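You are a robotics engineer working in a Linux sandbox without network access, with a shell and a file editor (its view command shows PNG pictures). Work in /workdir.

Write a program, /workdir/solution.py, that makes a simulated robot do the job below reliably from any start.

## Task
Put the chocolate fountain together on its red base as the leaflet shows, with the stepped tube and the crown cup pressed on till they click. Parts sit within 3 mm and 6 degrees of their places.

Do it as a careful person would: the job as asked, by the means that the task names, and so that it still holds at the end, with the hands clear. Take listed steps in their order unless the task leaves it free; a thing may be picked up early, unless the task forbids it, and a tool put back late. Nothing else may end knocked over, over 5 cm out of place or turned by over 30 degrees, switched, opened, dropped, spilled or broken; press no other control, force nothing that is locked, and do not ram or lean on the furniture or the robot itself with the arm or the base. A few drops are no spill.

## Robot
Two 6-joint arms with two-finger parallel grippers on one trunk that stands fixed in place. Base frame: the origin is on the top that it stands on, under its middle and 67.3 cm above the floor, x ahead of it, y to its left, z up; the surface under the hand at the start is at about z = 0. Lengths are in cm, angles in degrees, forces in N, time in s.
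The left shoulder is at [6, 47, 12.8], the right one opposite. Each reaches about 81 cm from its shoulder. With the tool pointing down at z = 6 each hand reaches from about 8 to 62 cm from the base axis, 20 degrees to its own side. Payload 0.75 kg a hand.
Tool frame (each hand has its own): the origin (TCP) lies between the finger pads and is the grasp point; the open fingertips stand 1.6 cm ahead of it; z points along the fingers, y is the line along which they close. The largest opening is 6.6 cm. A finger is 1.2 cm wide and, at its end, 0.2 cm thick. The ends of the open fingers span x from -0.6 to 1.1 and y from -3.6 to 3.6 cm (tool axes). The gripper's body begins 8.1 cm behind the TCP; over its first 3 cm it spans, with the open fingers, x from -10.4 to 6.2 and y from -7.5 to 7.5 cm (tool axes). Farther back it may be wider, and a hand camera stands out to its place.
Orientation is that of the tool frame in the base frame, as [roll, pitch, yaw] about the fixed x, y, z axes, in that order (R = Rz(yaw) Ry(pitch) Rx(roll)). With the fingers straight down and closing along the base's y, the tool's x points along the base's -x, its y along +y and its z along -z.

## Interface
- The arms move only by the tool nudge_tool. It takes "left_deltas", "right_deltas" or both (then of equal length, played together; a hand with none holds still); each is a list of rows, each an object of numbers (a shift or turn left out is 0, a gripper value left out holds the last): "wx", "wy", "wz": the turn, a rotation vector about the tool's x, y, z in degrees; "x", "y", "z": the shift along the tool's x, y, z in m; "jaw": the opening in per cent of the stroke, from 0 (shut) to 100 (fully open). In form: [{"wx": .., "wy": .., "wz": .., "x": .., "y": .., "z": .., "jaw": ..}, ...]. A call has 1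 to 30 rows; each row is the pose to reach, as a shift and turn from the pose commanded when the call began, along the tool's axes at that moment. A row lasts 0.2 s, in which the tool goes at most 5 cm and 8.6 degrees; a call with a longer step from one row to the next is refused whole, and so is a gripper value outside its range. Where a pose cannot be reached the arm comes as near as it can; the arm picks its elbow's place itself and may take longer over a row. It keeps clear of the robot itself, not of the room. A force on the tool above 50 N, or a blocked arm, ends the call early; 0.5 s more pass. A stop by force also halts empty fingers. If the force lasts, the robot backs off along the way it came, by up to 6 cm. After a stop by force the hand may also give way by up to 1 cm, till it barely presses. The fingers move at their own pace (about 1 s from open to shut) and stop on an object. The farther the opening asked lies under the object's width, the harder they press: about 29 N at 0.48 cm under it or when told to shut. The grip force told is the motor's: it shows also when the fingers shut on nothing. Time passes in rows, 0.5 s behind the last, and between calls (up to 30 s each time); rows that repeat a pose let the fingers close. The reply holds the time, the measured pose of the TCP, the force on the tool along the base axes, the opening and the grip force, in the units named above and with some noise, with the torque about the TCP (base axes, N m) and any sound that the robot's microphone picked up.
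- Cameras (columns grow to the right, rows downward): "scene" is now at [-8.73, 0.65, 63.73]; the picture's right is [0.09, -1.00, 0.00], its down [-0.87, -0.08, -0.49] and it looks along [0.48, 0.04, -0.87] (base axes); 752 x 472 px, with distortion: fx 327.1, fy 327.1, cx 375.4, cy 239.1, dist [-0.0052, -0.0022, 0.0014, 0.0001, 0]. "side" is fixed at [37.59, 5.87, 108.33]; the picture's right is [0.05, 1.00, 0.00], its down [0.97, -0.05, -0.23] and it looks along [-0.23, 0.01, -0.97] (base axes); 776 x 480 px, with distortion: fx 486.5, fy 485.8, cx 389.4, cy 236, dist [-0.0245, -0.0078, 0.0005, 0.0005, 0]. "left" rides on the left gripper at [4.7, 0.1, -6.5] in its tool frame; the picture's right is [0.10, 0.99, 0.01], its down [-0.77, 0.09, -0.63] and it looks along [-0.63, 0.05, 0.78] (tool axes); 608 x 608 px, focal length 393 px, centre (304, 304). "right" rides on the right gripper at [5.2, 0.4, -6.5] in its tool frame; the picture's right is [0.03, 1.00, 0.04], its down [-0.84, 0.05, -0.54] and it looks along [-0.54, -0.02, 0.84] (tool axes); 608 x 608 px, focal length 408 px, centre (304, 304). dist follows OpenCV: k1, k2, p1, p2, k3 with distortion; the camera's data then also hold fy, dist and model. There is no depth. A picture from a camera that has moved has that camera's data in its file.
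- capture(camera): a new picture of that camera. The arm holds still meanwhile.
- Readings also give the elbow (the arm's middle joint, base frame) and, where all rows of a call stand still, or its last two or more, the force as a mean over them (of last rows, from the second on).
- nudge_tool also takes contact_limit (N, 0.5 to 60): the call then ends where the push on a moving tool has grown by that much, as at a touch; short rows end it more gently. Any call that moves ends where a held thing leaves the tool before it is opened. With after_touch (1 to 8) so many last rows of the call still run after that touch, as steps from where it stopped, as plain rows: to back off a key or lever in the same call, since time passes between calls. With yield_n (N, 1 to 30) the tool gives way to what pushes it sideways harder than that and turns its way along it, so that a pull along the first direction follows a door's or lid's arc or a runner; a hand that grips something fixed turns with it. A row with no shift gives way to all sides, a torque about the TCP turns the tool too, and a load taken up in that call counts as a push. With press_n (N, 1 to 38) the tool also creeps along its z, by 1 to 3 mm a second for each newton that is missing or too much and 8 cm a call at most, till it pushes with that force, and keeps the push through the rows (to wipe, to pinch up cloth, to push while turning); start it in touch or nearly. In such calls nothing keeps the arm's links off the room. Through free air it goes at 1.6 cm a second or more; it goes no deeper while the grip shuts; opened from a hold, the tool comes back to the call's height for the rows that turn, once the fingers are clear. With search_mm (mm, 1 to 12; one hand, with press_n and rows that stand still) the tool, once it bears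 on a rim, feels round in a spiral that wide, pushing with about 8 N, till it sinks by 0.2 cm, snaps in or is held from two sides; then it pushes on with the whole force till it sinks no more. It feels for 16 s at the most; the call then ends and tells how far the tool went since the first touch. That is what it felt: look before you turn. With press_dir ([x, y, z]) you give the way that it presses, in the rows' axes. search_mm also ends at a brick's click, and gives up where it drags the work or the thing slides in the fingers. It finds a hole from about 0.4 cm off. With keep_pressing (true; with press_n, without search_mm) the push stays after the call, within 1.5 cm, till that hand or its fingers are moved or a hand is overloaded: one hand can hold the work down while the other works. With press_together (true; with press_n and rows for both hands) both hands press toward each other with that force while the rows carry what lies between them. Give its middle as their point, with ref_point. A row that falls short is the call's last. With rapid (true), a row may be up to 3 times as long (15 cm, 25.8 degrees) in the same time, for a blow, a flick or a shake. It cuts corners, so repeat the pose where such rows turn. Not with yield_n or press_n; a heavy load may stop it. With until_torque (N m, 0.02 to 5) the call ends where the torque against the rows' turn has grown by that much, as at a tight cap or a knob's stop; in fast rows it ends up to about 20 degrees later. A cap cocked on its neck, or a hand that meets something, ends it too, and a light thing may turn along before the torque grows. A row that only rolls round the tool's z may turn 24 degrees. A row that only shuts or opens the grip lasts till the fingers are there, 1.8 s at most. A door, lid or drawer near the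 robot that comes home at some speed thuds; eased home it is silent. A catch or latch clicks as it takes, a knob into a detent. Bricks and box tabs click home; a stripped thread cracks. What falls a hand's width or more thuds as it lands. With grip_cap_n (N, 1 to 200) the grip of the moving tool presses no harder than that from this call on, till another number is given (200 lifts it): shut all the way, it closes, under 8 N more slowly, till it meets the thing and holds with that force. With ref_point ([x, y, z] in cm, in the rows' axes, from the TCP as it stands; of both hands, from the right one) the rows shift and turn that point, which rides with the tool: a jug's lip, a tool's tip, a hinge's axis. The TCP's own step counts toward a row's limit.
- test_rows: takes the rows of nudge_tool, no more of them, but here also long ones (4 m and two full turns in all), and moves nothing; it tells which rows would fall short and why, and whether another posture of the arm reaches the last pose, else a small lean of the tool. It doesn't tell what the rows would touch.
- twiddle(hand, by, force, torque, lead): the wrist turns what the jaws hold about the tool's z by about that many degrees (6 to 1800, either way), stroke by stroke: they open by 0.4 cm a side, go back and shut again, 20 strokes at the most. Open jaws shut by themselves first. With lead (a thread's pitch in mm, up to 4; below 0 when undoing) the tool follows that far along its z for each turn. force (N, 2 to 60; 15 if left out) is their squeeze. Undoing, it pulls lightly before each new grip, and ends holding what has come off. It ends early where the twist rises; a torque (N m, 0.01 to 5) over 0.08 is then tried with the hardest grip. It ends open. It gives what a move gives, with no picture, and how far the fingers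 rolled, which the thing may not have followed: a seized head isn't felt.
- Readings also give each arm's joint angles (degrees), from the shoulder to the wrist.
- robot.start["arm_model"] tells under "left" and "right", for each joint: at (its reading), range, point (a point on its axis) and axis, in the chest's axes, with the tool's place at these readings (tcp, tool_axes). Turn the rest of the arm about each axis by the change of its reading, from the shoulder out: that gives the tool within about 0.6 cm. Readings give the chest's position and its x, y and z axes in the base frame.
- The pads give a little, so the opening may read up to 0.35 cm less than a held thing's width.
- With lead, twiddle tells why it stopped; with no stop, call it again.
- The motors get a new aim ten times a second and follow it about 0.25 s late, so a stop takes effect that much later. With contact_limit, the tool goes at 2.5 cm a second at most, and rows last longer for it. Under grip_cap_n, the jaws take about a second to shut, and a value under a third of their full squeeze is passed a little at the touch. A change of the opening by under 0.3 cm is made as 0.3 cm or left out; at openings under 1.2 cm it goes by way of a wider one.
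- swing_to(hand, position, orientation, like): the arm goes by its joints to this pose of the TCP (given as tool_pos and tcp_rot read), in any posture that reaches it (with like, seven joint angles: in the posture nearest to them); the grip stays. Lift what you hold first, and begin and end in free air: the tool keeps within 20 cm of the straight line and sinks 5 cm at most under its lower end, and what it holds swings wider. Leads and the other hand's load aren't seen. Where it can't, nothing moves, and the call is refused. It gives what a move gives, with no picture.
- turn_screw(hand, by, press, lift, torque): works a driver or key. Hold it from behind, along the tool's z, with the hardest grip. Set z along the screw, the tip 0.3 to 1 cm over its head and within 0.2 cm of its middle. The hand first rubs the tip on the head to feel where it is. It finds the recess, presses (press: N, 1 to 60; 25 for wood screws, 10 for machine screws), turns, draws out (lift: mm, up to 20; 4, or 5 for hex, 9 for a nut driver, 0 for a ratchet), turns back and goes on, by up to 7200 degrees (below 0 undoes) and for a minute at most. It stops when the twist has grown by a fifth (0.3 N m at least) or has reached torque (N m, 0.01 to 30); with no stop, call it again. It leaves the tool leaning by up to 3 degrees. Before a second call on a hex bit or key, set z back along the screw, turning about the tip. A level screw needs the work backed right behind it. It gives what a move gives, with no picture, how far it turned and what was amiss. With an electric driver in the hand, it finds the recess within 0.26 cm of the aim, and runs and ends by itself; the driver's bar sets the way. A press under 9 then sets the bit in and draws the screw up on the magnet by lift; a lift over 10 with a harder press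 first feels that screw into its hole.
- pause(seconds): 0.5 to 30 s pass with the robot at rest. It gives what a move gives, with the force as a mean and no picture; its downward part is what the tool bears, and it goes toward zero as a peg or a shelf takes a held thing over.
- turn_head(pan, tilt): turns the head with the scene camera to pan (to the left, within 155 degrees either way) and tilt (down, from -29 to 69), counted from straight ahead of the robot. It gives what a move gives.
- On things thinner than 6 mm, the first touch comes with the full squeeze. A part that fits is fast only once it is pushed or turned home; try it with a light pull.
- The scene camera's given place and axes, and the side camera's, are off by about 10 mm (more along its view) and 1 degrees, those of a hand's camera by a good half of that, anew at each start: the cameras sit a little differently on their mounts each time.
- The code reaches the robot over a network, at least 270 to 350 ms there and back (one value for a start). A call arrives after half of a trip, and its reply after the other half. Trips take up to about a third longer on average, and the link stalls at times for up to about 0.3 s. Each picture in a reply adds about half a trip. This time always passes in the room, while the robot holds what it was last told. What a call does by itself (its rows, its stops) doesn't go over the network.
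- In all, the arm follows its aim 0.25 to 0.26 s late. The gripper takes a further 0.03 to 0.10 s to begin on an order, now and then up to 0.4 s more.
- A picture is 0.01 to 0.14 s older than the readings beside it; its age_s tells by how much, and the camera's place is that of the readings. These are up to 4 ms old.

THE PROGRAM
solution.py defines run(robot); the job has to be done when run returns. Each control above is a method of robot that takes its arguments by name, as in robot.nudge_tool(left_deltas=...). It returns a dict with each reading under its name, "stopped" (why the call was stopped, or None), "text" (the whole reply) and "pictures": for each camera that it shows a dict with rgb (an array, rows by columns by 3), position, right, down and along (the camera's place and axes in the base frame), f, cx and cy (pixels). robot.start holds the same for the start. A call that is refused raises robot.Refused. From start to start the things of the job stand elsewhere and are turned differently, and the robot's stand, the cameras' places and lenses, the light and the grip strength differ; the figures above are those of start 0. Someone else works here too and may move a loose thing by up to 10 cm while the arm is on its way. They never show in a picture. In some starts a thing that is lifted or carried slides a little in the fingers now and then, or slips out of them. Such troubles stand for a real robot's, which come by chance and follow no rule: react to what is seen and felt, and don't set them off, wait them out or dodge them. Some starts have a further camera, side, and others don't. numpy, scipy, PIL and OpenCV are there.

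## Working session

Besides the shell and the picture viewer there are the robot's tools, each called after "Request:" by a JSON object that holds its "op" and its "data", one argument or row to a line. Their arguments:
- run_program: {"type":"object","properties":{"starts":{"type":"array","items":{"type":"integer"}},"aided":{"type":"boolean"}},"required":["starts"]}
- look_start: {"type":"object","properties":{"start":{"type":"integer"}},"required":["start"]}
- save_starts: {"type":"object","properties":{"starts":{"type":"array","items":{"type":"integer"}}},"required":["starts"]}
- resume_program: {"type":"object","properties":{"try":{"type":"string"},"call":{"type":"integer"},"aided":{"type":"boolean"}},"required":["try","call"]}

Start 0 reads:
clock: 0.0
left_tool_pos: [34.87, 5.28, 23.59]
left_tcp_rot: [179.1, -0.5, 179.7]
left_wrist_force: [-1.3, 0.5, -0.9]
left_torque: [0.01, -0.03, 0.0]
left_opening: 6.6
left_grasp_force: 0.1
left_joint angles: [55.3, 37.7, 0.0, 31.6, 0.0, 111.8, 55.0]
left_elbow: [19.1, 27.99, 32.91]
right_tool_pos: [37.93, -35.14, 23.81]
right_tcp_rot: [-179.7, -0.6, -179.9]
right_wrist_force: [0.5, -0.5, 0.3]
right_torque: [0.0, 0.01, -0.02]
right_opening: 6.6
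right_grasp_force: 0.1
right_joint angles: [20.5, -3.1, 0.0, 91.9, -0.1, 92.0, 20.3]
right_elbow: [9.99, -45.5, 43.09]
chest position: [0.01, 0.01, 12.8]
chest axes: [[1.0, 0.0001, 0.0], [-0.0001, 1.0, 0.0], [0.0, 0.0, 1.0]]
head pan, tilt: [5.1, 60.9]
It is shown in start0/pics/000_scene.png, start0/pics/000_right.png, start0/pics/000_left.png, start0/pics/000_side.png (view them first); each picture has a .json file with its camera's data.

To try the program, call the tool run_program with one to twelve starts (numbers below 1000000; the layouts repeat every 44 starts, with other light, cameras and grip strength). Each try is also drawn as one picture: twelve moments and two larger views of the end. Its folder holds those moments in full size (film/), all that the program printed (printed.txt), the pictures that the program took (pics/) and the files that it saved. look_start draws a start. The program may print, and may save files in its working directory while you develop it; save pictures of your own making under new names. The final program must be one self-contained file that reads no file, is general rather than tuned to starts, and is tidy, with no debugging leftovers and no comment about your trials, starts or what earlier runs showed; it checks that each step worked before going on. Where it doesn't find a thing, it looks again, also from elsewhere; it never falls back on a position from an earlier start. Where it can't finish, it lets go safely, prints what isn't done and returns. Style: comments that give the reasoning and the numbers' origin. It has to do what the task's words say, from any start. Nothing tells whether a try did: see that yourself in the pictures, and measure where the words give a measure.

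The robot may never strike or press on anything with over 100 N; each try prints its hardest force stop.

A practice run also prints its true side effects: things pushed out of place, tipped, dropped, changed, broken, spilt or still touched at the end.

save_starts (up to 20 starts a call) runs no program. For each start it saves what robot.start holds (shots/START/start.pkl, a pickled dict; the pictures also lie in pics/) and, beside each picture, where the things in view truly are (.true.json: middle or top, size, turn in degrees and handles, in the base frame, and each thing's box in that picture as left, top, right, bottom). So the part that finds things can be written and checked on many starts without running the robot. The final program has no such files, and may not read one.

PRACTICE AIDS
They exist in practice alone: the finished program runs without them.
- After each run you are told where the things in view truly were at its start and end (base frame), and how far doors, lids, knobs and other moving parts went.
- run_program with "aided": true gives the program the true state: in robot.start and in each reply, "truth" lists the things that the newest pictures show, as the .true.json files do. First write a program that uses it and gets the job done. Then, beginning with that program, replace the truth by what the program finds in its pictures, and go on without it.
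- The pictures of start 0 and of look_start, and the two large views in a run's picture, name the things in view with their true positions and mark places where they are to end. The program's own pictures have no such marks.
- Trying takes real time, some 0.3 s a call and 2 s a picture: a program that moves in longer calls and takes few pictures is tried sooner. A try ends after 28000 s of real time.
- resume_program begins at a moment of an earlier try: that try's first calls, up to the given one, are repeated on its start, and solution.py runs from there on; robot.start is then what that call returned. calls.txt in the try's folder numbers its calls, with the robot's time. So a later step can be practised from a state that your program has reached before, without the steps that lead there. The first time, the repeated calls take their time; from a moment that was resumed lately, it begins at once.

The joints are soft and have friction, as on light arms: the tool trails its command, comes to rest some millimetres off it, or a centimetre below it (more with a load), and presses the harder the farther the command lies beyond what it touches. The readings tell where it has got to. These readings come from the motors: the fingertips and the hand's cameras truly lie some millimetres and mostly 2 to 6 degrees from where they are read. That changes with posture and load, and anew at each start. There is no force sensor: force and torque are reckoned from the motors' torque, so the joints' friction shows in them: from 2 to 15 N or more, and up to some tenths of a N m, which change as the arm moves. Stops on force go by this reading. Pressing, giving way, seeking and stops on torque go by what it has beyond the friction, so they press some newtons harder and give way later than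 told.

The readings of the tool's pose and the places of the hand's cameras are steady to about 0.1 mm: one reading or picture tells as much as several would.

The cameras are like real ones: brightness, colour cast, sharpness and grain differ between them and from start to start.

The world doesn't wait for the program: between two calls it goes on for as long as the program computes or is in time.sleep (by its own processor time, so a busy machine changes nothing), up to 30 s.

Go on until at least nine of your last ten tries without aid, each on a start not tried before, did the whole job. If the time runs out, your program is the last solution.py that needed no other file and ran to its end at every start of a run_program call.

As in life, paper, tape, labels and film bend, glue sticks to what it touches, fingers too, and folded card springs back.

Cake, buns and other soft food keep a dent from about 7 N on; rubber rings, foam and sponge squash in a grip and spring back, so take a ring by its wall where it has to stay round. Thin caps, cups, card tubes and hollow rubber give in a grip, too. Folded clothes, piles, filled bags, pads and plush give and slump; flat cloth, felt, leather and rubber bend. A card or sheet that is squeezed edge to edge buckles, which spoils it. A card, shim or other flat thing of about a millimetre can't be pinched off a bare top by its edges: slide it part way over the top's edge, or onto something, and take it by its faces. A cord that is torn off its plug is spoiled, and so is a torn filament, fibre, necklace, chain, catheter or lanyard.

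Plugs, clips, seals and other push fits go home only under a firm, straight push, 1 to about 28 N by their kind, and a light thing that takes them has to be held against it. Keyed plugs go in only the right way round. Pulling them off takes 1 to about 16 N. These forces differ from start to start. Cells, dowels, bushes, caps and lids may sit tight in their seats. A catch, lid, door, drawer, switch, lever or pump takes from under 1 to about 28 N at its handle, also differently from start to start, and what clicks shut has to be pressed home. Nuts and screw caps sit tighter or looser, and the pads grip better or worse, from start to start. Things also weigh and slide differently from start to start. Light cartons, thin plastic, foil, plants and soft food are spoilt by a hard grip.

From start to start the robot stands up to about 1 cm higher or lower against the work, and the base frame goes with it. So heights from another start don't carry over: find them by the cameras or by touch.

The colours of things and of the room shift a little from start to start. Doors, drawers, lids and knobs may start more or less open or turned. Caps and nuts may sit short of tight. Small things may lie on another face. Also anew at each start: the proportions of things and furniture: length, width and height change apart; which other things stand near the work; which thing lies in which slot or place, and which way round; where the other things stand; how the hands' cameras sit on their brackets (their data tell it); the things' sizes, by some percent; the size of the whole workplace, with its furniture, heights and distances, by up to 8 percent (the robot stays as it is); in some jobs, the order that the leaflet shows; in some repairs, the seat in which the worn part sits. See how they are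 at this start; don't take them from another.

```bash
cd /workdir && ls -laR . | head -50 && cat start0/pics/*.json && nproc && free -g && python3 -c "import cv2, scipy, numpy, sys; print(cv2.__version__, scipy.__version__, numpy.__version__, sys.version)"; pip list 2>/dev/null
```

```text
.:
total 16
drwxr-xr-x  4 agent agent 4096 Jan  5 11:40 .
drwxr-xr-x 22 root  root  4096 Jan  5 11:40 ..
drwxr-xr-x  2 agent agent 4096 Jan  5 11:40 pics
drwxr-xr-x  3 agent agent 4096 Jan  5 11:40 start0

./pics:
total 8
drwxr-xr-x 2 agent agent 4096 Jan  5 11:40 .
drwxr-xr-x 4 agent agent 4096 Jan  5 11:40 ..

./start0:
total 12
drwxr-xr-x 3 agent agent 4096 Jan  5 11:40 .
drwxr-xr-x 4 agent agent 4096 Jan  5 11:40 ..
drwxr-xr-x 2 agent agent 4096 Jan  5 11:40 pics

./start0/pics:
total 1840
drwxr-xr-x 2 agent agent   4096 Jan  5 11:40 .
drwxr-xr-x 3 agent agent   4096 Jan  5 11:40 ..
-rw-r--r-- 1 agent agent    192 Jan  1  1970 000_left.json
-rw-r--r-- 1 agent agent 368164 Jan  1  1970 000_left.png
-rw-r--r-- 1 agent agent    193 Jan  1  1970 000_right.json
-rw-r--r-- 1 agent agent 492038 Jan  1  1970 000_right.png
-rw-r--r-- 1 agent agent    270 Jan  1  1970 000_scene.json
-rw-r--r-- 1 agent agent 449599 Jan  1  1970 000_scene.png
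-rw-r--r-- 1 agent agent    272 Jan  1  1970 000_side.json
-rw-r--r-- 1 agent agent 541660 Jan  1  1970 000_side.png
{"position": [30.19, 5.3, 30.22], "right": [-0.098, 0.9952, 0.0013], "down": [0.7781, 0.0758, 0.6235], "along": [0.6204, 0.0621, -0.7818], "f": 392.8, "cx": 304.0, "cy": 304.0, "age_s": 0.019}{"position": [32.78, -34.75, 30.42], "right": [-0.0365, 0.9981, -0.049], "down": [0.845, 0.057, 0.5318], "along": [0.5336, -0.022, -0.8455], "f": 408.5, "cx": 304.0, "cy": 304.0, "age_s": 0.02}{"position": [-8.73, 0.65, 63.73], "right": [0.0896, -0.996, 0.0], "down": [-0.87, -0.0783, -0.4868], "along": [0.4848, 0.0436, -0.8735], "f": 327.1, "cx": 375.4, "cy": 239.1, "fy": 327.1, "dist": [-0.0052, -0.0022, 0.0014, 0.0001, 0], "model": "radial", "age_s": 0.025}{"position": [37.59, 5.87, 108.33], "right": [0.0467, 0.9989, 0.0], "down": [0.9728, -0.0455, -0.227], "along": [-0.2267, 0.0106, -0.9739], "f": 486.5, "cx": 389.4, "cy": 236.0, "fy": 485.8, "dist": [-0.0245, -0.0078, 0.0005, 0.0005, 0], "model": "radial", "age_s": 0.022}2
               total        used        free      shared  buff/cache   available
Mem:               3           0           3           0           0           3
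Swap:              0           0           0
4.12.0 1.16.1 2.3.5 3.13.15 (main, Aug  5 2026, 12:25:43) [GCC 15.3.0]
```

View /workdir/start0/pics/000_scene.png

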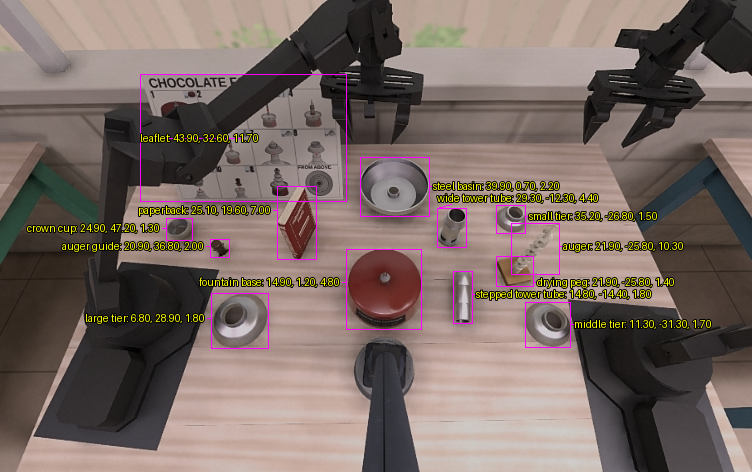

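View /workdir/start0/pics/000_side.png

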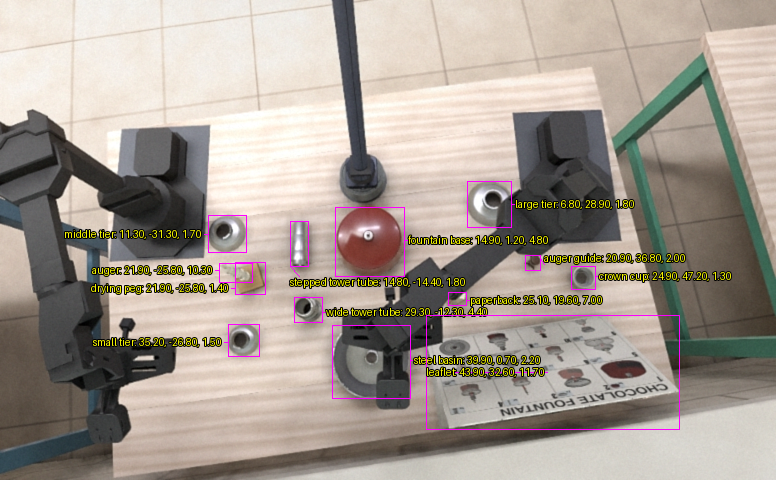

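View /workdir/start0/pics/000_left.png

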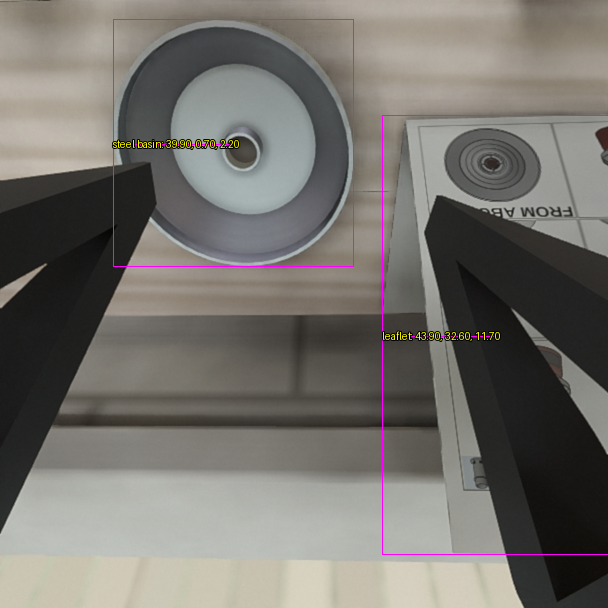

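View /workdir/start0/pics/000_right.png

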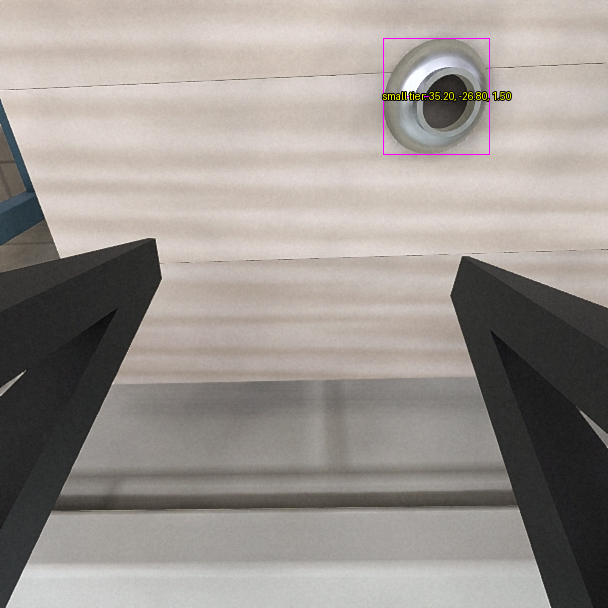

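Request:
{"op": "save_starts", "data": {
  "starts": [0,1,2,3,4,5,6,7,8,9,10,11,12,13,14,15,16,17,18,19]
}}

```text
shots/0: start.pkl, pics/000_scene.true.json, pics/000_right.true.json, pics/000_left.true.json, pics/000_side.true.json
shots/1: start.pkl, pics/000_scene.true.json, pics/000_right.true.json, pics/000_left.true.json, pics/000_side.true.json
shots/2: start.pkl, pics/000_scene.true.json, pics/000_right.true.json, pics/000_left.true.json, pics/000_side.true.json
shots/3: start.pkl, pics/000_scene.true.json, pics/000_right.true.json, pics/000_left.true.json, pics/000_side.true.json
shots/4: start.pkl, pics/000_scene.true.json, pics/000_right.true.json, pics/000_left.true.json, pics/000_side.true.json
shots/5: start.pkl, pics/000_scene.true.json, pics/000_right.true.json, pics/000_left.true.json, pics/000_side.true.json
shots/6: start.pkl, pics/000_scene.true.json, pics/000_right.true.json, pics/000_left.true.json, pics/000_side.true.json
shots/7: start.pkl, pics/000_scene.true.json, pics/000_right.true.json, pics/000_left.true.json, pics/000_side.true.json
shots/8: start.pkl, pics/000_scene.true.json, pics/000_right.true.json, pics/000_left.true.json, pics/000_side.true.json
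shots/9: start.pkl, pics/000_scene.true.json, pics/000_right.true.json, pics/000_left.true.json, pics/000_side.true.json
shots/10: start.pkl, pics/000_scene.true.json, pics/000_right.true.json, pics/000_left.true.json, pics/000_side.true.json
shots/11: start.pkl, pics/000_scene.true.json, pics/000_right.true.json, pics/000_left.true.json, pics/000_side.true.json
shots/12: start.pkl, pics/000_scene.true.json, pics/000_right.true.json, pics/000_left.true.json, pics/000_side.true.json
shots/13: start.pkl, pics/000_scene.true.json, pics/000_right.true.json, pics/000_left.true.json, pics/000_side.true.json
shots/14: start.pkl, pics/000_scene.true.json, pics/000_right.true.json, pics/000_left.true.json, pics/000_side.true.json
shots/15: start.pkl, pics/000_scene.true.json, pics/000_right.true.json, pics/000_left.true.json, pics/000_side.true.json
shots/16: start.pkl, pics/000_scene.true.json, pics/000_right.true.json, pics/000_left.true.json, pics/000_side.true.json
shots/17: start.pkl, pics/000_scene.true.json, pics/000_right.true.json, pics/000_left.true.json, pics/000_side.true.json
shots/18: start.pkl, pics/000_scene.true.json, pics/000_right.true.json, pics/000_left.true.json, pics/000_side.true.json
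shots/19: start.pkl, pics/000_scene.true.json, pics/000_right.true.json, pics/000_left.true.json, pics/000_side.true.json
```

Request:
{"op": "look_start", "data": {
  "start": 1
}}

```text
clock: 0.0
left_tool_pos: [28.76, 1.34, 22.93]
left_tcp_rot: [179.2, -0.4, 179.7]
left_wrist_force: [1.1, 0.5, 0.0]
left_torque: [0.03, -0.02, 0.02]
left_opening: 6.6
left_grasp_force: 0.1
left_joint angles: [63.5, 37.7, 0.0, 32.8, 0.0, 110.4, 63.2]
left_elbow: [16.31, 26.38, 32.89]
right_tool_pos: [33.45, -31.99, 23.12]
right_tcp_rot: [-179.6, -0.6, -179.9]
right_wrist_force: [0.6, -0.2, -0.5]
right_torque: [0.0, -0.01, -0.02]
right_opening: 6.6
right_grasp_force: 0.0
right_joint angles: [28.7, -8.3, 0.0, 98.7, 0.0, 90.3, 28.5]
right_elbow: [7.39, -46.19, 43.28]
chest position: [0.0, 0.01, 12.81]
chest axes: [[1.0, 0.0, 0.0], [0.0, 1.0, 0.0], [0.0, 0.0, 1.0]]
head pan, tilt: [-4.1, 58.6]
pictures: runs/002_start1/pics/000_scene.png, runs/002_start1/pics/000_right.png, runs/002_start1/pics/000_left.png, runs/002_start1/pics/000_side.png
```

Request:
{"op": "save_starts", "data": {
  "starts": [20,21,22,23,24,25,26,27,28,29,30,31,32,33,34,35,36,37,38,39]
}}

```text
shots/20: start.pkl, pics/000_scene.true.json, pics/000_right.true.json, pics/000_left.true.json, pics/000_side.true.json
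shots/21: start.pkl, pics/000_scene.true.json, pics/000_right.true.json, pics/000_left.true.json, pics/000_side.true.json
shots/22: start.pkl, pics/000_scene.true.json, pics/000_right.true.json, pics/000_left.true.json, pics/000_side.true.json
shots/23: start.pkl, pics/000_scene.true.json, pics/000_right.true.json, pics/000_left.true.json, pics/000_side.true.json
shots/24: start.pkl, pics/000_scene.true.json, pics/000_right.true.json, pics/000_left.true.json, pics/000_side.true.json
shots/25: start.pkl, pics/000_scene.true.json, pics/000_right.true.json, pics/000_left.true.json, pics/000_side.true.json
shots/26: start.pkl, pics/000_scene.true.json, pics/000_right.true.json, pics/000_left.true.json, pics/000_side.true.json
shots/27: start.pkl, pics/000_scene.true.json, pics/000_right.true.json, pics/000_left.true.json, pics/000_side.true.json
shots/28: start.pkl, pics/000_scene.true.json, pics/000_right.true.json, pics/000_left.true.json, pics/000_side.true.json
shots/29: start.pkl, pics/000_scene.true.json, pics/000_right.true.json, pics/000_left.true.json, pics/000_side.true.json
shots/30: start.pkl, pics/000_scene.true.json, pics/000_right.true.json, pics/000_left.true.json, pics/000_side.true.json
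shots/31: start.pkl, pics/000_scene.true.json, pics/000_right.true.json, pics/000_left.true.json, pics/000_side.true.json
shots/32: start.pkl, pics/000_scene.true.json, pics/000_right.true.json, pics/000_left.true.json, pics/000_side.true.json
shots/33: start.pkl, pics/000_scene.true.json, pics/000_right.true.json, pics/000_left.true.json, pics/000_side.true.json
shots/34: start.pkl, pics/000_scene.true.json, pics/000_right.true.json, pics/000_left.true.json, pics/000_side.true.json
shots/35: start.pkl, pics/000_scene.true.json, pics/000_right.true.json, pics/000_left.true.json, pics/000_side.true.json
shots/36: start.pkl, pics/000_scene.true.json, pics/000_right.true.json, pics/000_left.true.json, pics/000_side.true.json
shots/37: start.pkl, pics/000_scene.true.json, pics/000_right.true.json, pics/000_left.true.json, pics/000_side.true.json
shots/38: start.pkl, pics/000_scene.true.json, pics/000_right.true.json, pics/000_left.true.json, pics/000_side.true.json
shots/39: start.pkl, pics/000_scene.true.json, pics/000_right.true.json, pics/000_left.true.json, pics/000_side.true.json
```

```bash
cd /workdir && ls -R shots/0; cat shots/0/pics/000_scene.true.json; echo; python3 -c "
import pickle
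d=pickle.load(open('shots/0/start.pkl','rb'))
for k,v in d.items():
    if k!='pictures': print(k,':',v)
for k,v in d['pictures'].items():
    print(k,{a:(b if a!='rgb' else b.shape) for a,b in v.items()})
"
```

```text
shots/0:
pics
start.pkl

shots/0/pics:
000_left.json
000_left.png
000_left.true.json
000_right.json
000_right.png
000_right.true.json
000_scene.json
000_scene.png
000_scene.true.json
000_side.json
000_side.png
000_side.true.json
{"time_s": 0.0, "things": [{"name": "fountain base", "centre": [14.9, 1.2, 4.8], "size": [15.2, 15.2, 9.7], "yaw": -93.0, "tilt": 0, "foot_top_z": [0.0, 9.6], "box": [346, 249, 421, 329]}, {"name": "steel basin", "centre": [39.9, 0.7, 2.2], "size": [16.0, 16.0, 4.4], "yaw": -107.0, "tilt": 0, "foot_top_z": [0.0, 4.4], "box": [360, 157, 429, 216]}, {"name": "auger", "centre": [21.9, -25.8, 10.3], "size": [2.1, 2.1, 18.0], "yaw": 81.0, "tilt": 0, "foot_top_z": [1.3, 19.3], "box": [511, 223, 559, 274]}, {"name": "wide tower tube", "centre": [29.3, -12.3, 4.4], "size": [5.0, 5.0, 8.8], "yaw": -54.0, "tilt": 0, "foot_top_z": [0.0, 8.8], "box": [437, 208, 466, 247]}, {"name": "large tier", "centre": [6.8, 28.9, 1.8], "size": [10.8, 10.8, 3.6], "yaw": 56.0, "tilt": 0, "foot_top_z": [0.0, 3.6], "box": [211, 293, 268, 348]}, {"name": "middle tier", "centre": [11.3, -31.3, 1.7], "size": [8.7, 8.7, 3.3], "yaw": 90.0, "tilt": 0, "foot_top_z": [0.0, 3.3], "box": [525, 302, 570, 347]}, {"name": "small tier", "centre": [35.2, -26.8, 1.5], "size": [6.9, 6.9, 3.1], "yaw": -59.0, "tilt": 0, "foot_top_z": [0.0, 3.1], "box": [496, 205, 525, 233]}, {"name": "auger guide", "centre": [20.9, 36.8, 2.0], "size": [3.3, 3.3, 4.0], "yaw": -176.0, "tilt": 0, "foot_top_z": [0.0, 4.0], "box": [210, 239, 229, 257]}, {"name": "stepped tower tube", "centre": [14.8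, -14.4, 1.8], "size": [3.8, 3.8, 9.8], "yaw": 179.0, "tilt": 93, "foot_top_z": [-0.4, 3.9], "box": [453, 271, 472, 323]}, {"name": "crown cup", "centre": [24.9, 47.2, 1.3], "size": [4.8, 4.8, 2.7], "yaw": -133.0, "tilt": 0, "foot_top_z": [0.0, 2.7], "box": [166, 218, 192, 240]}, {"name": "paperback", "centre": [25.1, 19.6, 7.0], "size": [1.7, 8.8, 14.0], "yaw": -103.0, "tilt": 0, "foot_top_z": [0.0, 14.0], "box": [277, 186, 316, 259]}, {"name": "drying peg", "centre": [21.9, -25.8, 1.4], "size": [5.6, 5.6, 2.9], "yaw": -72.0, "tilt": 0, "foot_top_z": [0.0, 2.9], "box": [496, 256, 533, 286]}, {"name": "leaflet", "centre": [43.9, 32.6, 11.7], "size": [38.7, 18.0, 23.4], "yaw": -84.0, "tilt": 0, "foot_top_z": [0.0, 23.3], "box": [140, 74, 346, 201]}]}
stopped : None
text : clock: 0.0
left_tool_pos: [34.87, 5.28, 23.59]
left_tcp_rot: [179.1, -0.5, 179.7]
left_wrist_force: [-1.3, 0.5, -0.9]
left_torque: [0.01, -0.03, 0.0]
left_opening: 6.6
left_grasp_force: 0.1
left_joint angles: [55.3, 37.7, 0.0, 31.6, 0.0, 111.8, 55.0]
left_elbow: [19.1, 27.99, 32.91]
right_tool_pos: [37.93, -35.14, 23.81]
right_tcp_rot: [-179.7, -0.6, -179.9]
right_wrist_force: [0.5, -0.5, 0.3]
right_torque: [0.0, 0.01, -0.02]
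right_opening: 6.6
right_grasp_force: 0.1
right_joint angles: [20.5, -3.1, 0.0, 91.9, -0.1, 92.0, 20.3]
right_elbow: [9.99, -45.5, 43.09]
chest position: [0.01, 0.01, 12.8]
chest axes: [[1.0, 0.0001, 0.0], [-0.0001, 1.0, 0.0], [0.0, 0.0, 1.0]]
head pan, tilt: [5.1, 60.9]
clock : 0.0
left_tool_pos : [34.87, 5.28, 23.59]
left_tcp_rot : [179.1, -0.5, 179.7]
left_wrist_force : [-1.3, 0.5, -0.9]
left_torque : [0.01, -0.03, 0.0]
left_opening : 6.6
left_grasp_force : 0.1
left_joint angles : [55.3, 37.7, 0.0, 31.6, 0.0, 111.8, 55.0]
left_elbow : [19.1, 27.99, 32.91]
right_tool_pos : [37.93, -35.14, 23.81]
right_tcp_rot : [-179.7, -0.6, -179.9]
right_wrist_force : [0.5, -0.5, 0.3]
right_torque : [0.0, 0.01, -0.02]
right_opening : 6.6
right_grasp_force : 0.1
right_joint angles : [20.5, -3.1, 0.0, 91.9, -0.1, 92.0, 20.3]
right_elbow : [9.99, -45.5, 43.09]
chest position : [0.01, 0.01, 12.8]
chest axes : [[1.0, 0.0001, 0.0], [-0.0001, 1.0, 0.0], [0.0, 0.0, 1.0]]
head pan, tilt : [5.1, 60.9]
arm_model : {'left': {'at': [55.35, 37.66, 0.0, 31.57, -0.03, 111.81, 55.01], 'range': [[-175.0, 175.0], [-104.0, 70.0], [0.0, 0.0], [2.0, 178.0], [-175.0, 175.0], [-105.0, 126.0], [-175.0, 175.0]], 'point': [[6.0, 47.0, -4.8], [6.0, 47.0, 0.0], [6.0, 47.0, 0.0], [19.1, 28.04, 20.12], [29.73, 12.66, 27.21], [35.05, 4.97, 30.76], [34.95, 5.13, 20.28]], 'axis': [[0.0, 0.0, -1.0], [0.8226, 0.5686, 0.0], [0.0, 0.0, 0.0], [0.8226, 0.5686, 0.0], [-0.5316, 0.7692, -0.3547], [0.8225, 0.5687, 0.0004], [0.0099, -0.0151, 0.9998]], 'slides': [False, False, False, False, False, False, False], 'tcp': [34.86, 5.27, 10.78], 'tool_axes': [[-0.9999, 0.005, 0.0092], [0.0051, 0.9999, 0.015], [-0.0091, 0.0151, -0.9998]]}, 'right': {'at': [20.45, -3.14, 0.0, 91.86, -0.09, 92.03, 20.32], 'range': [[-175.0, 175.0], [-104.0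, 70.0], [0.0, 0.0], [2.0, 178.0], [-175.0, 175.0], [-105.0, 126.0], [-175.0, 175.0]], 'point': [[6.0, -47.0, -4.8], [6.0, -47.0, 0.0], [6.0, -47.0, 0.0], [10.03, -45.5, 30.29], [28.76, -38.51, 30.73], [38.13, -35.02, 30.96], [38.01, -35.08, 20.49]], 'axis': [[0.0, 0.0, 1.0], [-0.3495, 0.9369, 0.0], [0.0, 0.0, 0.0], [-0.3495, 0.9369, 0.0], [0.9367, 0.3494, 0.0225], [-0.3494, 0.937, -0.0015], [-0.0117, -0.0059, -0.9999]], 'slides': [False, False, False, False, False, False, False], 'tcp': [37.9, -35.13, 10.99], 'tool_axes': [[-0.9999, -0.0016, 0.0109], [-0.0016, 1.0, -0.0059], [-0.0109, -0.0059, -0.9999]]}}
scene {'position': array([-8.73,  0.65, 63.73]), 'right': array([ 0.0896, -0.996 ,  0.    ]), 'down': array([-0.87  , -0.0783, -0.4868]), 'along': array([ 0.4848,  0.0436, -0.8735]), 'f': 327.1, 'cx': 375.4, 'cy': 239.1, 'fy': 327.1, 'dist': array([-0.0052, -0.0022,  0.0014,  0.0001,  0.    ]), 'model': 'radial', 'age_s': 0.025, 'rgb': (472, 752, 3)}
right {'position': array([ 32.78, -34.75,  30.42]), 'right': array([-0.0365,  0.9981, -0.049 ]), 'down': array([0.845 , 0.057 , 0.5318]), 'along': array([ 0.5336, -0.022 , -0.8455]), 'f': 408.5, 'cx': 304.0, 'cy': 304.0, 'age_s': 0.02, 'rgb': (608, 608, 3)}
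left {'position': array([30.19,  5.3 , 30.22]), 'right': array([-0.098 ,  0.9952,  0.0013]), 'down': array([0.7781, 0.0758, 0.6235]), 'along': array([ 0.6204,  0.0621, -0.7818]), 'f': 392.8, 'cx': 304.0, 'cy': 304.0, 'age_s': 0.019, 'rgb': (608, 608, 3)}
side {'position': array([ 37.59,   5.87, 108.33]), 'right': array([0.0467, 0.9989, 0.    ]), 'down': array([ 0.9728, -0.0455, -0.227 ]), 'along': array([-0.2267,  0.0106, -0.9739]), 'f': 486.5, 'cx': 389.4, 'cy': 236.0, 'fy': 485.8, 'dist': array([-0.0245, -0.0078,  0.0005,  0.0005,  0.    ]), 'model': 'radial', 'age_s': 0.022, 'rgb': (480, 776, 3)}
```

View /workdir/runs/002_start1/pics/000_scene.png

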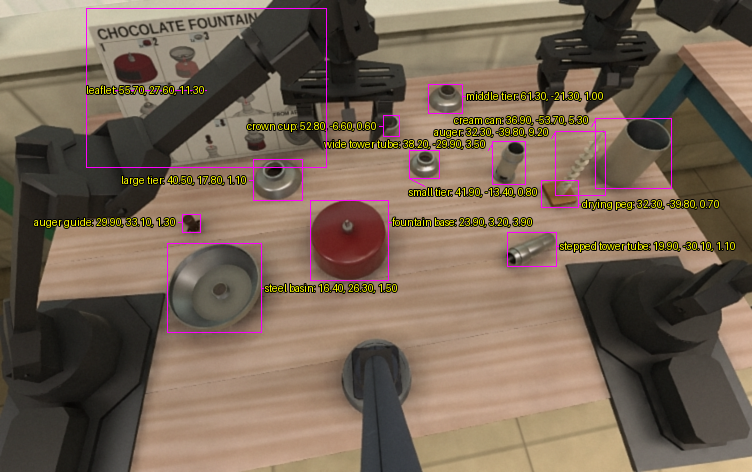

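Request:
{"op": "save_starts", "data": {
  "starts": [40,41,42,43,44,45,46,47,48,49,50,51,52,53,54,55,56,57,58,59]
}}

```text
shots/40: start.pkl, pics/000_scene.true.json, pics/000_right.true.json, pics/000_left.true.json, pics/000_side.true.json
shots/41: start.pkl, pics/000_scene.true.json, pics/000_right.true.json, pics/000_left.true.json, pics/000_side.true.json
shots/42: start.pkl, pics/000_scene.true.json, pics/000_right.true.json, pics/000_left.true.json, pics/000_side.true.json
shots/43: start.pkl, pics/000_scene.true.json, pics/000_right.true.json, pics/000_left.true.json, pics/000_side.true.json
shots/44: start.pkl, pics/000_scene.true.json, pics/000_right.true.json, pics/000_left.true.json, pics/000_side.true.json
shots/45: start.pkl, pics/000_scene.true.json, pics/000_right.true.json, pics/000_left.true.json, pics/000_side.true.json
shots/46: start.pkl, pics/000_scene.true.json, pics/000_right.true.json, pics/000_left.true.json, pics/000_side.true.json
shots/47: start.pkl, pics/000_scene.true.json, pics/000_right.true.json, pics/000_left.true.json, pics/000_side.true.json
shots/48: start.pkl, pics/000_scene.true.json, pics/000_right.true.json, pics/000_left.true.json, pics/000_side.true.json
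shots/49: start.pkl, pics/000_scene.true.json, pics/000_right.true.json, pics/000_left.true.json, pics/000_side.true.json
shots/50: start.pkl, pics/000_scene.true.json, pics/000_right.true.json, pics/000_left.true.json, pics/000_side.true.json
shots/51: start.pkl, pics/000_scene.true.json, pics/000_right.true.json, pics/000_left.true.json, pics/000_side.true.json
shots/52: start.pkl, pics/000_scene.true.json, pics/000_right.true.json, pics/000_left.true.json, pics/000_side.true.json
shots/53: start.pkl, pics/000_scene.true.json, pics/000_right.true.json, pics/000_left.true.json, pics/000_side.true.json
shots/54: start.pkl, pics/000_scene.true.json, pics/000_right.true.json, pics/000_left.true.json, pics/000_side.true.json
shots/55: start.pkl, pics/000_scene.true.json, pics/000_right.true.json, pics/000_left.true.json, pics/000_side.true.json
shots/56: start.pkl, pics/000_scene.true.json, pics/000_right.true.json, pics/000_left.true.json, pics/000_side.true.json
shots/57: start.pkl, pics/000_scene.true.json, pics/000_right.true.json, pics/000_left.true.json, pics/000_side.true.json
shots/58: start.pkl, pics/000_scene.true.json, pics/000_right.true.json, pics/000_left.true.json, pics/000_side.true.json
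shots/59: start.pkl, pics/000_scene.true.json, pics/000_right.true.json, pics/000_left.true.json, pics/000_side.true.json
```

```bash
cd /workdir && mkdir -p dev && cat > dev/stats.py <<'E'
import json,glob,pickle,os,numpy as np,collections
T=collections.defaultdict(list)
for s in range(60):
    if not os.path.exists(f'shots/{s}/start.pkl'): continue
    th={}
    for f in glob.glob(f'shots/{s}/pics/*.true.json'):
        for t in json.load(open(f))['things']: th[t['name']]=t
    d=pickle.load(open(f'shots/{s}/start.pkl','rb'))
    print(s,list(d['pictures']),d['head pan, tilt'],d['left_tool_pos'],d['right_tool_pos'],d['pictures']['scene']['position'],d['pictures']['scene']['f'],d['pictures']['scene']['rgb'].shape,len(th))
    for n,t in th.items(): T[n].append(t['centre']+t['size']+[t['tilt']]+t['foot_top_z'])
np.set_printoptions(precision=1,suppress=True,linewidth=200)
for n,v in T.items():
    v=np.array(v);print(n,len(v));print('  ',v.min(0));print('  ',np.median(v,0));print('  ',v.max(0))
E
python3 dev/stats.py
```

```text
0 ['scene', 'right', 'left', 'side'] [5.1, 60.9] [34.87, 5.28, 23.59] [37.93, -35.14, 23.81] [-8.73  0.65 63.73] 327.1 (472, 752, 3) 13
1 ['scene', 'right', 'left', 'side'] [-4.1, 58.6] [28.76, 1.34, 22.93] [33.45, -31.99, 23.12] [-8.41 -0.54 64.03] 377.5 (472, 752, 3) 13
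2 ['scene', 'right', 'left', 'side'] [-4.4, 55.5] [33.79, 9.96, 23.37] [26.68, -10.91, 28.16] [-8.01 -0.62 64.46] 379.7 (472, 752, 3) 11
3 ['scene', 'right', 'left', 'side'] [5.4, 54.7] [34.79, 5.75, 23.2] [28.28, -21.22, 30.86] [-7.93  0.77 64.57] 401.3 (472, 752, 3) 14
4 ['scene', 'right', 'left', 'side'] [-11.3, 52.0] [34.61, 6.57, 22.74] [31.54, -15.67, 22.85] [-7.72 -1.65 64.96] 300.0 (472, 752, 3) 12
5 ['scene', 'right', 'left', 'side'] [-8.4, 67.2] [34.06, 9.05, 23.25] [32.23, -14.4, 23.25] [-9.69 -0.94 62.98] 311.6 (472, 752, 3) 12
6 ['scene', 'right', 'left', 'side'] [0.6, 58.5] [28.73, 2.01, 23.16] [38.44, -31.01, 26.56] [-8.37  0.09 64.05] 356.6 (472, 752, 3) 15
7 ['scene', 'right', 'left', 'side'] [10.3, 54.8] [33.18, 11.72, 22.97] [32.36, -72.19, 26.35] [-8.03  1.44 64.56] 405.2 (472, 752, 3) 10
8 ['scene', 'right', 'left', 'side'] [17.0, 59.2] [33.05, 12.09, 22.62] [29.97, -18.71, 29.53] [-8.81  2.19 63.95] 328.6 (472, 752, 3) 13
9 ['scene', 'right', 'left', 'side'] [18.4, 54.2] [34.74, 5.76, 23.36] [34.3, -23.78, 23.53] [-8.24  2.59 64.63] 325.5 (472, 752, 3) 12
10 ['scene', 'right', 'left', 'side'] [0.1, 55.5] [33.44, 11.07, 23.69] [31.84, -15.23, 28.94] [-7.990e+00  1.000e-02  6.445e+01] 286.3 (472, 752, 3) 13
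11 ['scene', 'right', 'left', 'side'] [7.7, 56.7] [39.44, 60.4, 22.65] [30.51, -28.49, 29.84] [-8.21  1.05 64.29] 320.0 (472, 752, 3) 13
12 ['scene', 'right', 'left', 'side'] [5.3, 63.4] [28.8, 0.87, 22.66] [30.75, -37.2, 35.03] [-9.09  0.64 63.42] 303.5 (472, 752, 3) 12
13 ['scene', 'right', 'left', 'side'] [9.5, 54.6] [37.54, 65.04, 22.28] [35.29, -22.3, 23.15] [-7.98  1.34 64.58] 327.0 (472, 752, 3) 13
14 ['scene', 'right', 'left', 'side'] [3.0, 53.5] [33.44, 11.06, 23.6] [30.88, -17.04, 29.11] [-7.76  0.43 64.73] 327.8 (472, 752, 3) 13
15 ['scene', 'right', 'left', 'side'] [-8.7, 48.4] [34.61, 6.38, 23.57] [30.82, -17.19, 27.09] [-7.19 -1.35 65.42] 321.5 (472, 752, 3) 13
16 ['scene', 'right', 'left', 'side'] [-10.6, 60.9] [39.58, 47.08, 26.0] [33.24, -37.41, 26.52] [-8.83 -1.35 63.74] 323.3 (472, 752, 3) 13
17 ['scene', 'right', 'left', 'side'] [2.2, 58.6] [34.89, 4.65, 23.68] [37.31, -29.66, 23.96] [-8.39  0.3  64.03] 353.1 (472, 752, 3) 11
18 ['scene', 'right', 'left', 'side'] [5.9, 55.7] [33.44, 11.13, 27.12] [31.04, -16.7, 23.26] [-8.05  0.82 64.43] 388.0 (472, 752, 3) 13
19 ['scene', 'right', 'left', 'side'] [3.4, 58.6] [33.09, 12.18, 22.59] [31.23, -16.36, 25.25] [-8.41  0.44 64.03] 338.8 (472, 752, 3) 13
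20 ['scene', 'right', 'left', 'side'] [-6.3, 60.0] [34.1, 8.94, 22.7] [31.37, -16.12, 25.19] [-8.63 -0.81 63.85] 402.1 (472, 752, 3) 14
21 ['scene', 'right', 'left', 'side'] [-0.2, 55.0] [27.4, 8.91, 27.57] [35.05, -22.46, 23.56] [-7.920e+00 -2.000e-02  6.453e+01] 321.2 (472, 752, 3) 13
22 ['scene', 'right', 'left', 'side'] [7.8, 70.6] [28.72, 1.98, 22.8] [26.72, -23.25, 31.96] [-10.21   0.79  62.61] 395.9 (472, 752, 3) 13
23 ['scene', 'right', 'left', 'side'] [-4.7, 59.1] [34.35, 7.72, 22.96] [28.35, -21.07, 29.02] [-8.48 -0.62 63.97] 408.0 (472, 752, 3) 13
24 ['scene', 'right', 'left', 'side'] [-1.6, 62.5] [33.15, 12.04, 26.04] [31.46, -15.93, 26.34] [-8.92 -0.2  63.54] 368.4 (472, 752, 3) 14
25 ['scene', 'right', 'left', 'side'] [16.4, 54.3] [31.42, 16.15, 28.57] [34.34, -8.05, 23.09] [-8.16  2.31 64.62] 373.8 (472, 752, 3) 11
26 ['scene', 'right', 'left', 'side'] [1.9, 60.2] [30.93, 17.0, 26.53] [32.87, -12.72, 23.39] [-8.61  0.24 63.82] 393.0 (472, 752, 3) 14
27 ['scene', 'right', 'left', 'side'] [-0.1, 61.4] [34.74, 5.78, 22.93] [37.91, -35.67, 28.03] [-8.770e+00 -1.000e-02  6.368e+01] 310.9 (472, 752, 3) 12
28 ['scene', 'right', 'left', 'side'] [0.1, 55.8] [28.7, 2.68, 22.83] [31.17, -27.78, 26.4] [-8.030e+00  2.000e-02  6.441e+01] 396.1 (472, 752, 3) 12
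29 ['scene', 'right', 'left', 'side'] [12.9, 62.0] [30.72, 17.37, 23.51] [34.17, -8.58, 23.43] [-9.05  1.59 63.59] 391.5 (472, 752, 3) 15
30 ['scene', 'right', 'left', 'side'] [-4.8, 62.8] [28.75, 1.98, 23.16] [33.3, -25.18, 27.31] [-9.   -0.59 63.49] 395.0 (472, 752, 3) 13
31 ['scene', 'right', 'left', 'side'] [-16.1, 55.2] [28.19, 5.88, 26.66] [39.73, -33.79, 27.07] [-8.27 -2.23 64.5 ] 314.6 (472, 752, 3) 13
32 ['scene', 'right', 'left', 'side'] [20.1, 66.7] [32.06, 14.56, 22.76] [30.86, -17.05, 25.39] [-9.94  2.22 63.03] 329.1 (472, 752, 3) 13
33 ['scene', 'right', 'left', 'side'] [-6.4, 67.5] [33.96, 9.21, 23.01] [32.03, -14.72, 23.17] [-9.71 -0.72 62.94] 328.4 (472, 752, 3) 14
34 ['scene', 'right', 'left', 'side'] [11.6, 65.0] [33.91, 9.49, 23.36] [34.63, -27.64, 25.95] [-9.43  1.35 63.23] 398.5 (472, 752, 3) 14
35 ['scene', 'right', 'left', 'side'] [-9.4, 59.1] [39.51, 47.09, 20.31] [27.37, -31.67, 36.33] [-8.56 -1.22 63.96] 391.9 (472, 752, 3) 13
36 ['scene', 'right', 'left', 'side'] [-7.0, 61.6] [34.85, 4.74, 22.87] [33.4, -25.14, 27.24] [-8.86 -0.88 63.64] 295.0 (472, 752, 3) 13
37 ['scene', 'right', 'left', 'side'] [8.8, 58.8] [32.62, 26.2, 29.34] [39.67, -46.95, 28.71] [-8.51  1.15 64.  ] 318.4 (472, 752, 3) 13
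38 ['scene', 'right', 'left', 'side'] [-11.6, 61.1] [27.94, 7.09, 26.92] [28.33, -21.12, 29.53] [-8.88 -1.47 63.7 ] 331.8 (472, 752, 3) 13
39 ['scene', 'right', 'left', 'side'] [2.0, 68.8] [39.5, 47.07, 20.27] [28.08, -35.04, 35.01] [-9.87  0.21 62.81] 325.1 (472, 752, 3) 13
40 ['scene', 'right', 'left', 'side'] [0.1, 59.0] [33.66, 10.4, 23.4] [32.47, -13.7, 27.56] [-8.450e+00  1.000e-02  6.397e+01] 404.0 (472, 752, 3) 15
41 ['scene', 'right', 'left', 'side'] [4.5, 60.4] [34.39, 7.76, 23.29] [33.09, -25.47, 25.79] [-8.66  0.58 63.8 ] 365.8 (472, 752, 3) 12
42 ['scene', 'right', 'left', 'side'] [-0.7, 60.8] [39.62, 46.95, 26.35] [35.12, -40.75, 26.88] [-8.69 -0.09 63.75] 386.2 (472, 752, 3) 14
43 ['scene', 'right', 'left', 'side'] [11.1, 61.3] [36.38, 20.43, 22.64] [27.88, -7.32, 27.51] [-8.9   1.39 63.68] 326.1 (472, 752, 3) 13
44 ['scene', 'right', 'left', 'side'] [13.8, 64.6] [35.05, 4.04, 23.56] [31.25, -27.84, 29.75] [-9.44  1.62 63.28] 351.2 (472, 752, 3) 13
45 ['scene', 'right', 'left', 'side'] [-9.2, 58.1] [28.78, 0.19, 22.92] [36.32, -29.67, 25.6] [-8.42 -1.22 64.1 ] 290.3 (472, 752, 3) 13
46 ['scene', 'right', 'left', 'side'] [-3.0, 56.0] [32.58, 13.52, 26.69] [31.21, -16.36, 26.49] [-8.06 -0.42 64.38] 310.7 (472, 752, 3) 12
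47 ['scene', 'right', 'left', 'side'] [-1.6, 52.2] [28.84, 0.77, 23.19] [28.56, -20.86, 29.85] [-7.59 -0.24 64.93] 332.2 (472, 752, 3) 13
48 ['scene', 'right', 'left', 'side'] [-8.2, 57.1] [33.73, 10.27, 26.71] [29.32, -19.68, 28.89] [-8.27 -1.12 64.24] 366.0 (472, 752, 3) 12
49 ['scene', 'right', 'left', 'side'] [-2.7, 55.0] [31.8, 15.2, 23.32] [31.23, -16.42, 23.31] [-7.93 -0.39 64.53] 362.2 (472, 752, 3) 12
50 ['scene', 'right', 'left', 'side'] [7.6, 55.0] [34.34, 7.78, 23.21] [32.1, -26.74, 23.39] [-8.    1.06 64.52] 316.2 (472, 752, 3) 15
51 ['scene', 'right', 'left', 'side'] [7.0, 56.3] [31.32, 16.2, 23.04] [31.58, -15.74, 22.98] [-8.14  0.96 64.34] 403.8 (472, 752, 3) 11
52 ['scene', 'right', 'left', 'side'] [16.6, 47.8] [33.02, 12.21, 22.63] [29.85, -18.8, 26.41] [-7.46  2.56 65.59] 358.3 (472, 752, 3) 13
53 ['scene', 'right', 'left', 'side'] [17.8, 58.0] [34.74, 5.7, 23.34] [29.3, -19.67, 26.19] [-8.69  2.34 64.11] 366.2 (472, 752, 3) 12
54 ['scene', 'right', 'left', 'side'] [4.8, 52.7] [33.68, 10.48, 26.69] [30.24, -74.11, 22.78] [-7.67  0.7  64.86] 397.5 (472, 752, 3) 13
55 ['scene', 'right', 'left', 'side'] [-3.0, 55.7] [28.75, 1.13, 22.76] [43.25, -40.29, 25.19] [-8.03 -0.41 64.42] 410.2 (472, 752, 3) 12
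56 ['scene', 'right', 'left', 'side'] [1.7, 59.2] [28.8, -0.26, 22.52] [26.94, -36.74, 26.02] [-8.47  0.22 63.95] 323.4 (472, 752, 3) 12
57 ['scene', 'right', 'left', 'side'] [17.5, 61.1] [34.36, 7.66, 22.99] [28.51, -20.98, 31.34] [-9.07  2.19 63.7 ] 386.5 (472, 752, 3) 13
58 ['scene', 'right', 'left', 'side'] [-2.2, 53.9] [33.4, 11.16, 23.6] [35.69, -21.6, 23.68] [-7.8  -0.3  64.67] 327.6 (472, 752, 3) 13
59 ['scene', 'right', 'left', 'side'] [6.0, 56.0] [28.19, 5.82, 26.27] [34.84, -22.86, 23.71] [-8.1   0.84 64.38] 415.5 (472, 752, 3) 12
fountain base 60
   [ 14.9 -27.7   3.5  14.2  14.2   8.7   0.   -1.    8. ]
   [32.9 -2.2  4.2 15.2 15.2  9.3  0.  -0.4  8.9]
   [55.9 13.6  4.9 17.  17.  10.   0.   0.   9.9]
steel basin 60
   [ -5.9 -13.2   1.1  14.8  14.8   4.    0.   -1.    3.1]
   [24.6 24.8  1.7 16.  16.   4.2  0.  -0.4  3.8]
   [62.7 39.7  2.2 17.9 17.9  4.6  0.   0.   4.5]
auger 60
   [ 21.1 -52.    8.6   2.    2.   16.2   0.    0.3  16.9]
   [ 40.1 -31.8   9.5   2.1   2.1  17.3   0.    0.8  18.3]
   [ 64.6 -13.6  10.6   2.3   2.3  18.6   0.    1.3  19.9]
wide tower tube 60
   [  0.3 -39.5   3.1   4.7   4.7   7.9   0.   -1.    7.2]
   [ 33.4 -12.4   3.8   5.    5.    8.5   0.   -0.4   8.1]
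   [59.3 14.1  4.5  5.6  5.6  9.1  0.   0.   9. ]
large tier 60
   [  6.8 -36.4   0.7  10.   10.    3.3   0.   -1.    2.4]
   [40.5 15.5  1.3 10.8 10.8  3.5  0.  -0.4  3.1]
   [58.2 38.5  1.8 12.  12.   3.8  0.   0.   3.7]
middle tier 60
   [ -9.8 -40.4   0.6   8.1   8.1   3.    0.   -1.    2.2]
   [ 34.5 -21.2   1.2   8.7   8.7   3.2   0.   -0.4   2.8]
   [61.3 56.4  1.7  9.8  9.8  3.5  0.   0.   3.4]
small tier 60
   [  3.6 -28.8   0.5   6.4   6.4   2.8   0.   -1.    1.9]
   [36.  -6.8  1.   6.9  6.9  2.9  0.  -0.4  2.5]
   [63.5 55.9  1.5  7.7  7.7  3.2  0.   0.   3.1]
auger guide 60
   [ 11.7 -44.8   0.9   3.    3.    3.6   0.   -1.    2.8]
   [33.2 35.3  1.5  3.3  3.3  3.9  0.  -0.4  3.4]
   [62.5 56.6  2.   3.6  3.6  4.2  0.   0.   4.1]
stepped tower tube 60
   [  4.  -45.5   0.8   3.5   3.5   8.8  93.   -1.3   2.8]
   [ 31.3 -14.6   1.3   3.8   3.8   9.4  93.   -0.8   3.4]
   [67.9 20.9  1.9  4.2  4.2 10.1 93.  -0.3  4.3]
crown cup 60
   [  9.4 -48.7   0.3   4.5   4.5   2.4   0.   -1.    1.5]
   [37.6 26.5  0.8  4.8  4.8  2.6  0.  -0.4  2.1]
   [62.  61.5  1.3  5.4  5.4  2.8  0.   0.   2.7]
paperback 6
   [ 18.7 -55.8   7.    1.6   8.8  14.    0.   -0.6  14. ]
   [25.1 -9.9  7.   1.6  9.1 14.5  0.  -0.1 14.3]
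   [50.5 19.6  7.4  1.7  9.7 15.4  0.   0.  15. ]
drying peg 58
   [ 21.5 -50.8   0.4   5.2   5.2   2.6   0.   -1.    1.7]
   [ 41.  -31.9   0.9   5.6   5.6   2.8   0.   -0.4   2.3]
   [ 63.3 -15.2   1.4   6.2   6.2   3.    0.    0.    2.9]
leaflet 48
   [29.5 14.4 11.  36.6 16.6 23.4  0.  -1.  23. ]
   [57.1 32.1 12.1 39.6 18.1 24.8  0.  -0.4 24.4]
   [73.4 56.7 13.4 43.6 19.7 27.8  0.   0.  27.3]
cream can 12
   [ 19.7 -53.7   5.    7.9   7.9  11.5   0.   -0.8  10.8]
   [ 37.6 -32.9   5.3   8.2   8.2  11.9   0.   -0.5  11.3]
   [ 59.9 -19.4   5.9   8.4   8.4  12.2   0.   -0.2  11.9]
can of lime seltzer 4
   [ 36.3 -46.1   5.2   6.2   6.2  11.4   0.   -0.7  11.1]
   [ 48.3 -23.2   5.5   6.2   6.2  11.4   0.   -0.3  11.2]
   [58.9 -6.2  5.6  6.4  6.4 11.8  0.  -0.2 11.3]
clogged air filter 7
   [ 40.6 -51.    8.3  14.    3.7  17.7   0.   -0.9  17.3]
   [ 57.7 -49.7   8.4  14.    3.7  17.8   0.   -0.4  17.5]
   [ 61.4 -47.    8.6  14.6   3.9  18.5   0.   -0.3  17.7]
jar of sprinkles 11
   [ 27.1 -45.5   4.    6.1   5.8   9.7   0.   -1.    9. ]
   [51.  -6.6  4.5  6.2  5.9  9.9  0.  -0.4  9.4]
   [62.4 47.7  5.   6.4  6.1 10.2  0.   0.  10.1]
box of waffle mix 11
   [ 49.8 -43.7   8.9  13.    4.6  18.5   0.   -0.6  18.2]
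   [ 64.1 -24.9   9.2  13.3   4.8  19.    0.   -0.2  18.7]
   [70.8 -8.3  9.5 13.6  4.9 19.4  0.   0.  19.2]
pint of strawberry ice cream 8
   [ 23.6 -48.1   3.7   9.5   9.5   9.    0.   -0.9   8.3]
   [ 38.6 -27.9   4.3   9.7   9.7   9.2   0.   -0.3   8.9]
   [60.6 37.4  4.5  9.8  9.8  9.3  0.   0.   9. ]
bottle of water 5
   [ 27.9 -38.5   8.5   5.8   5.8  18.8   0.   -0.9  18. ]
   [ 53.3 -25.2   9.    5.9   5.9  18.9   0.   -0.4  18.5]
   [62.4  8.9  9.4  5.9  5.9 19.   0.   0.  18.8]
```

```bash
cd /workdir && cat > dev/mont.py <<'E'
import sys,cv2,numpy as np
out=sys.argv[1];cols=int(sys.argv[2]);sc=float(sys.argv[3]);fs=sys.argv[4:]
ims=[cv2.imread(f) for f in fs]
ims=[cv2.resize(i,None,fx=sc,fy=sc,interpolation=cv2.INTER_AREA if sc<1 else cv2.INTER_CUBIC) for i in ims]
h=max(i.shape[0] for i in ims);w=max(i.shape[1] for i in ims)
rows=(len(ims)+cols-1)//cols
M=np.zeros((rows*h,cols*w,3),np.uint8)
for k,(i,f) in enumerate(zip(ims,fs)):
    r,c=divmod(k,cols);M[r*h:r*h+i.shape[0],c*w:c*w+i.shape[1]]=i
    cv2.putText(M,'/'.join(f.split('/')[-3:]).replace('/pics',''),(c*w+3,r*h+12),0,0.4,(0,255,255),1)
cv2.imwrite(out,M)
E
mkdir -p v; python3 dev/mont.py v/m1.png 2 1 shots/{2,3,4,5,6,7}/pics/000_scene.png; python3 dev/mont.py v/m2.png 2 1 shots/{11,13,16,35,39,42}/pics/000_scene.png
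```

```text
(no output)
```

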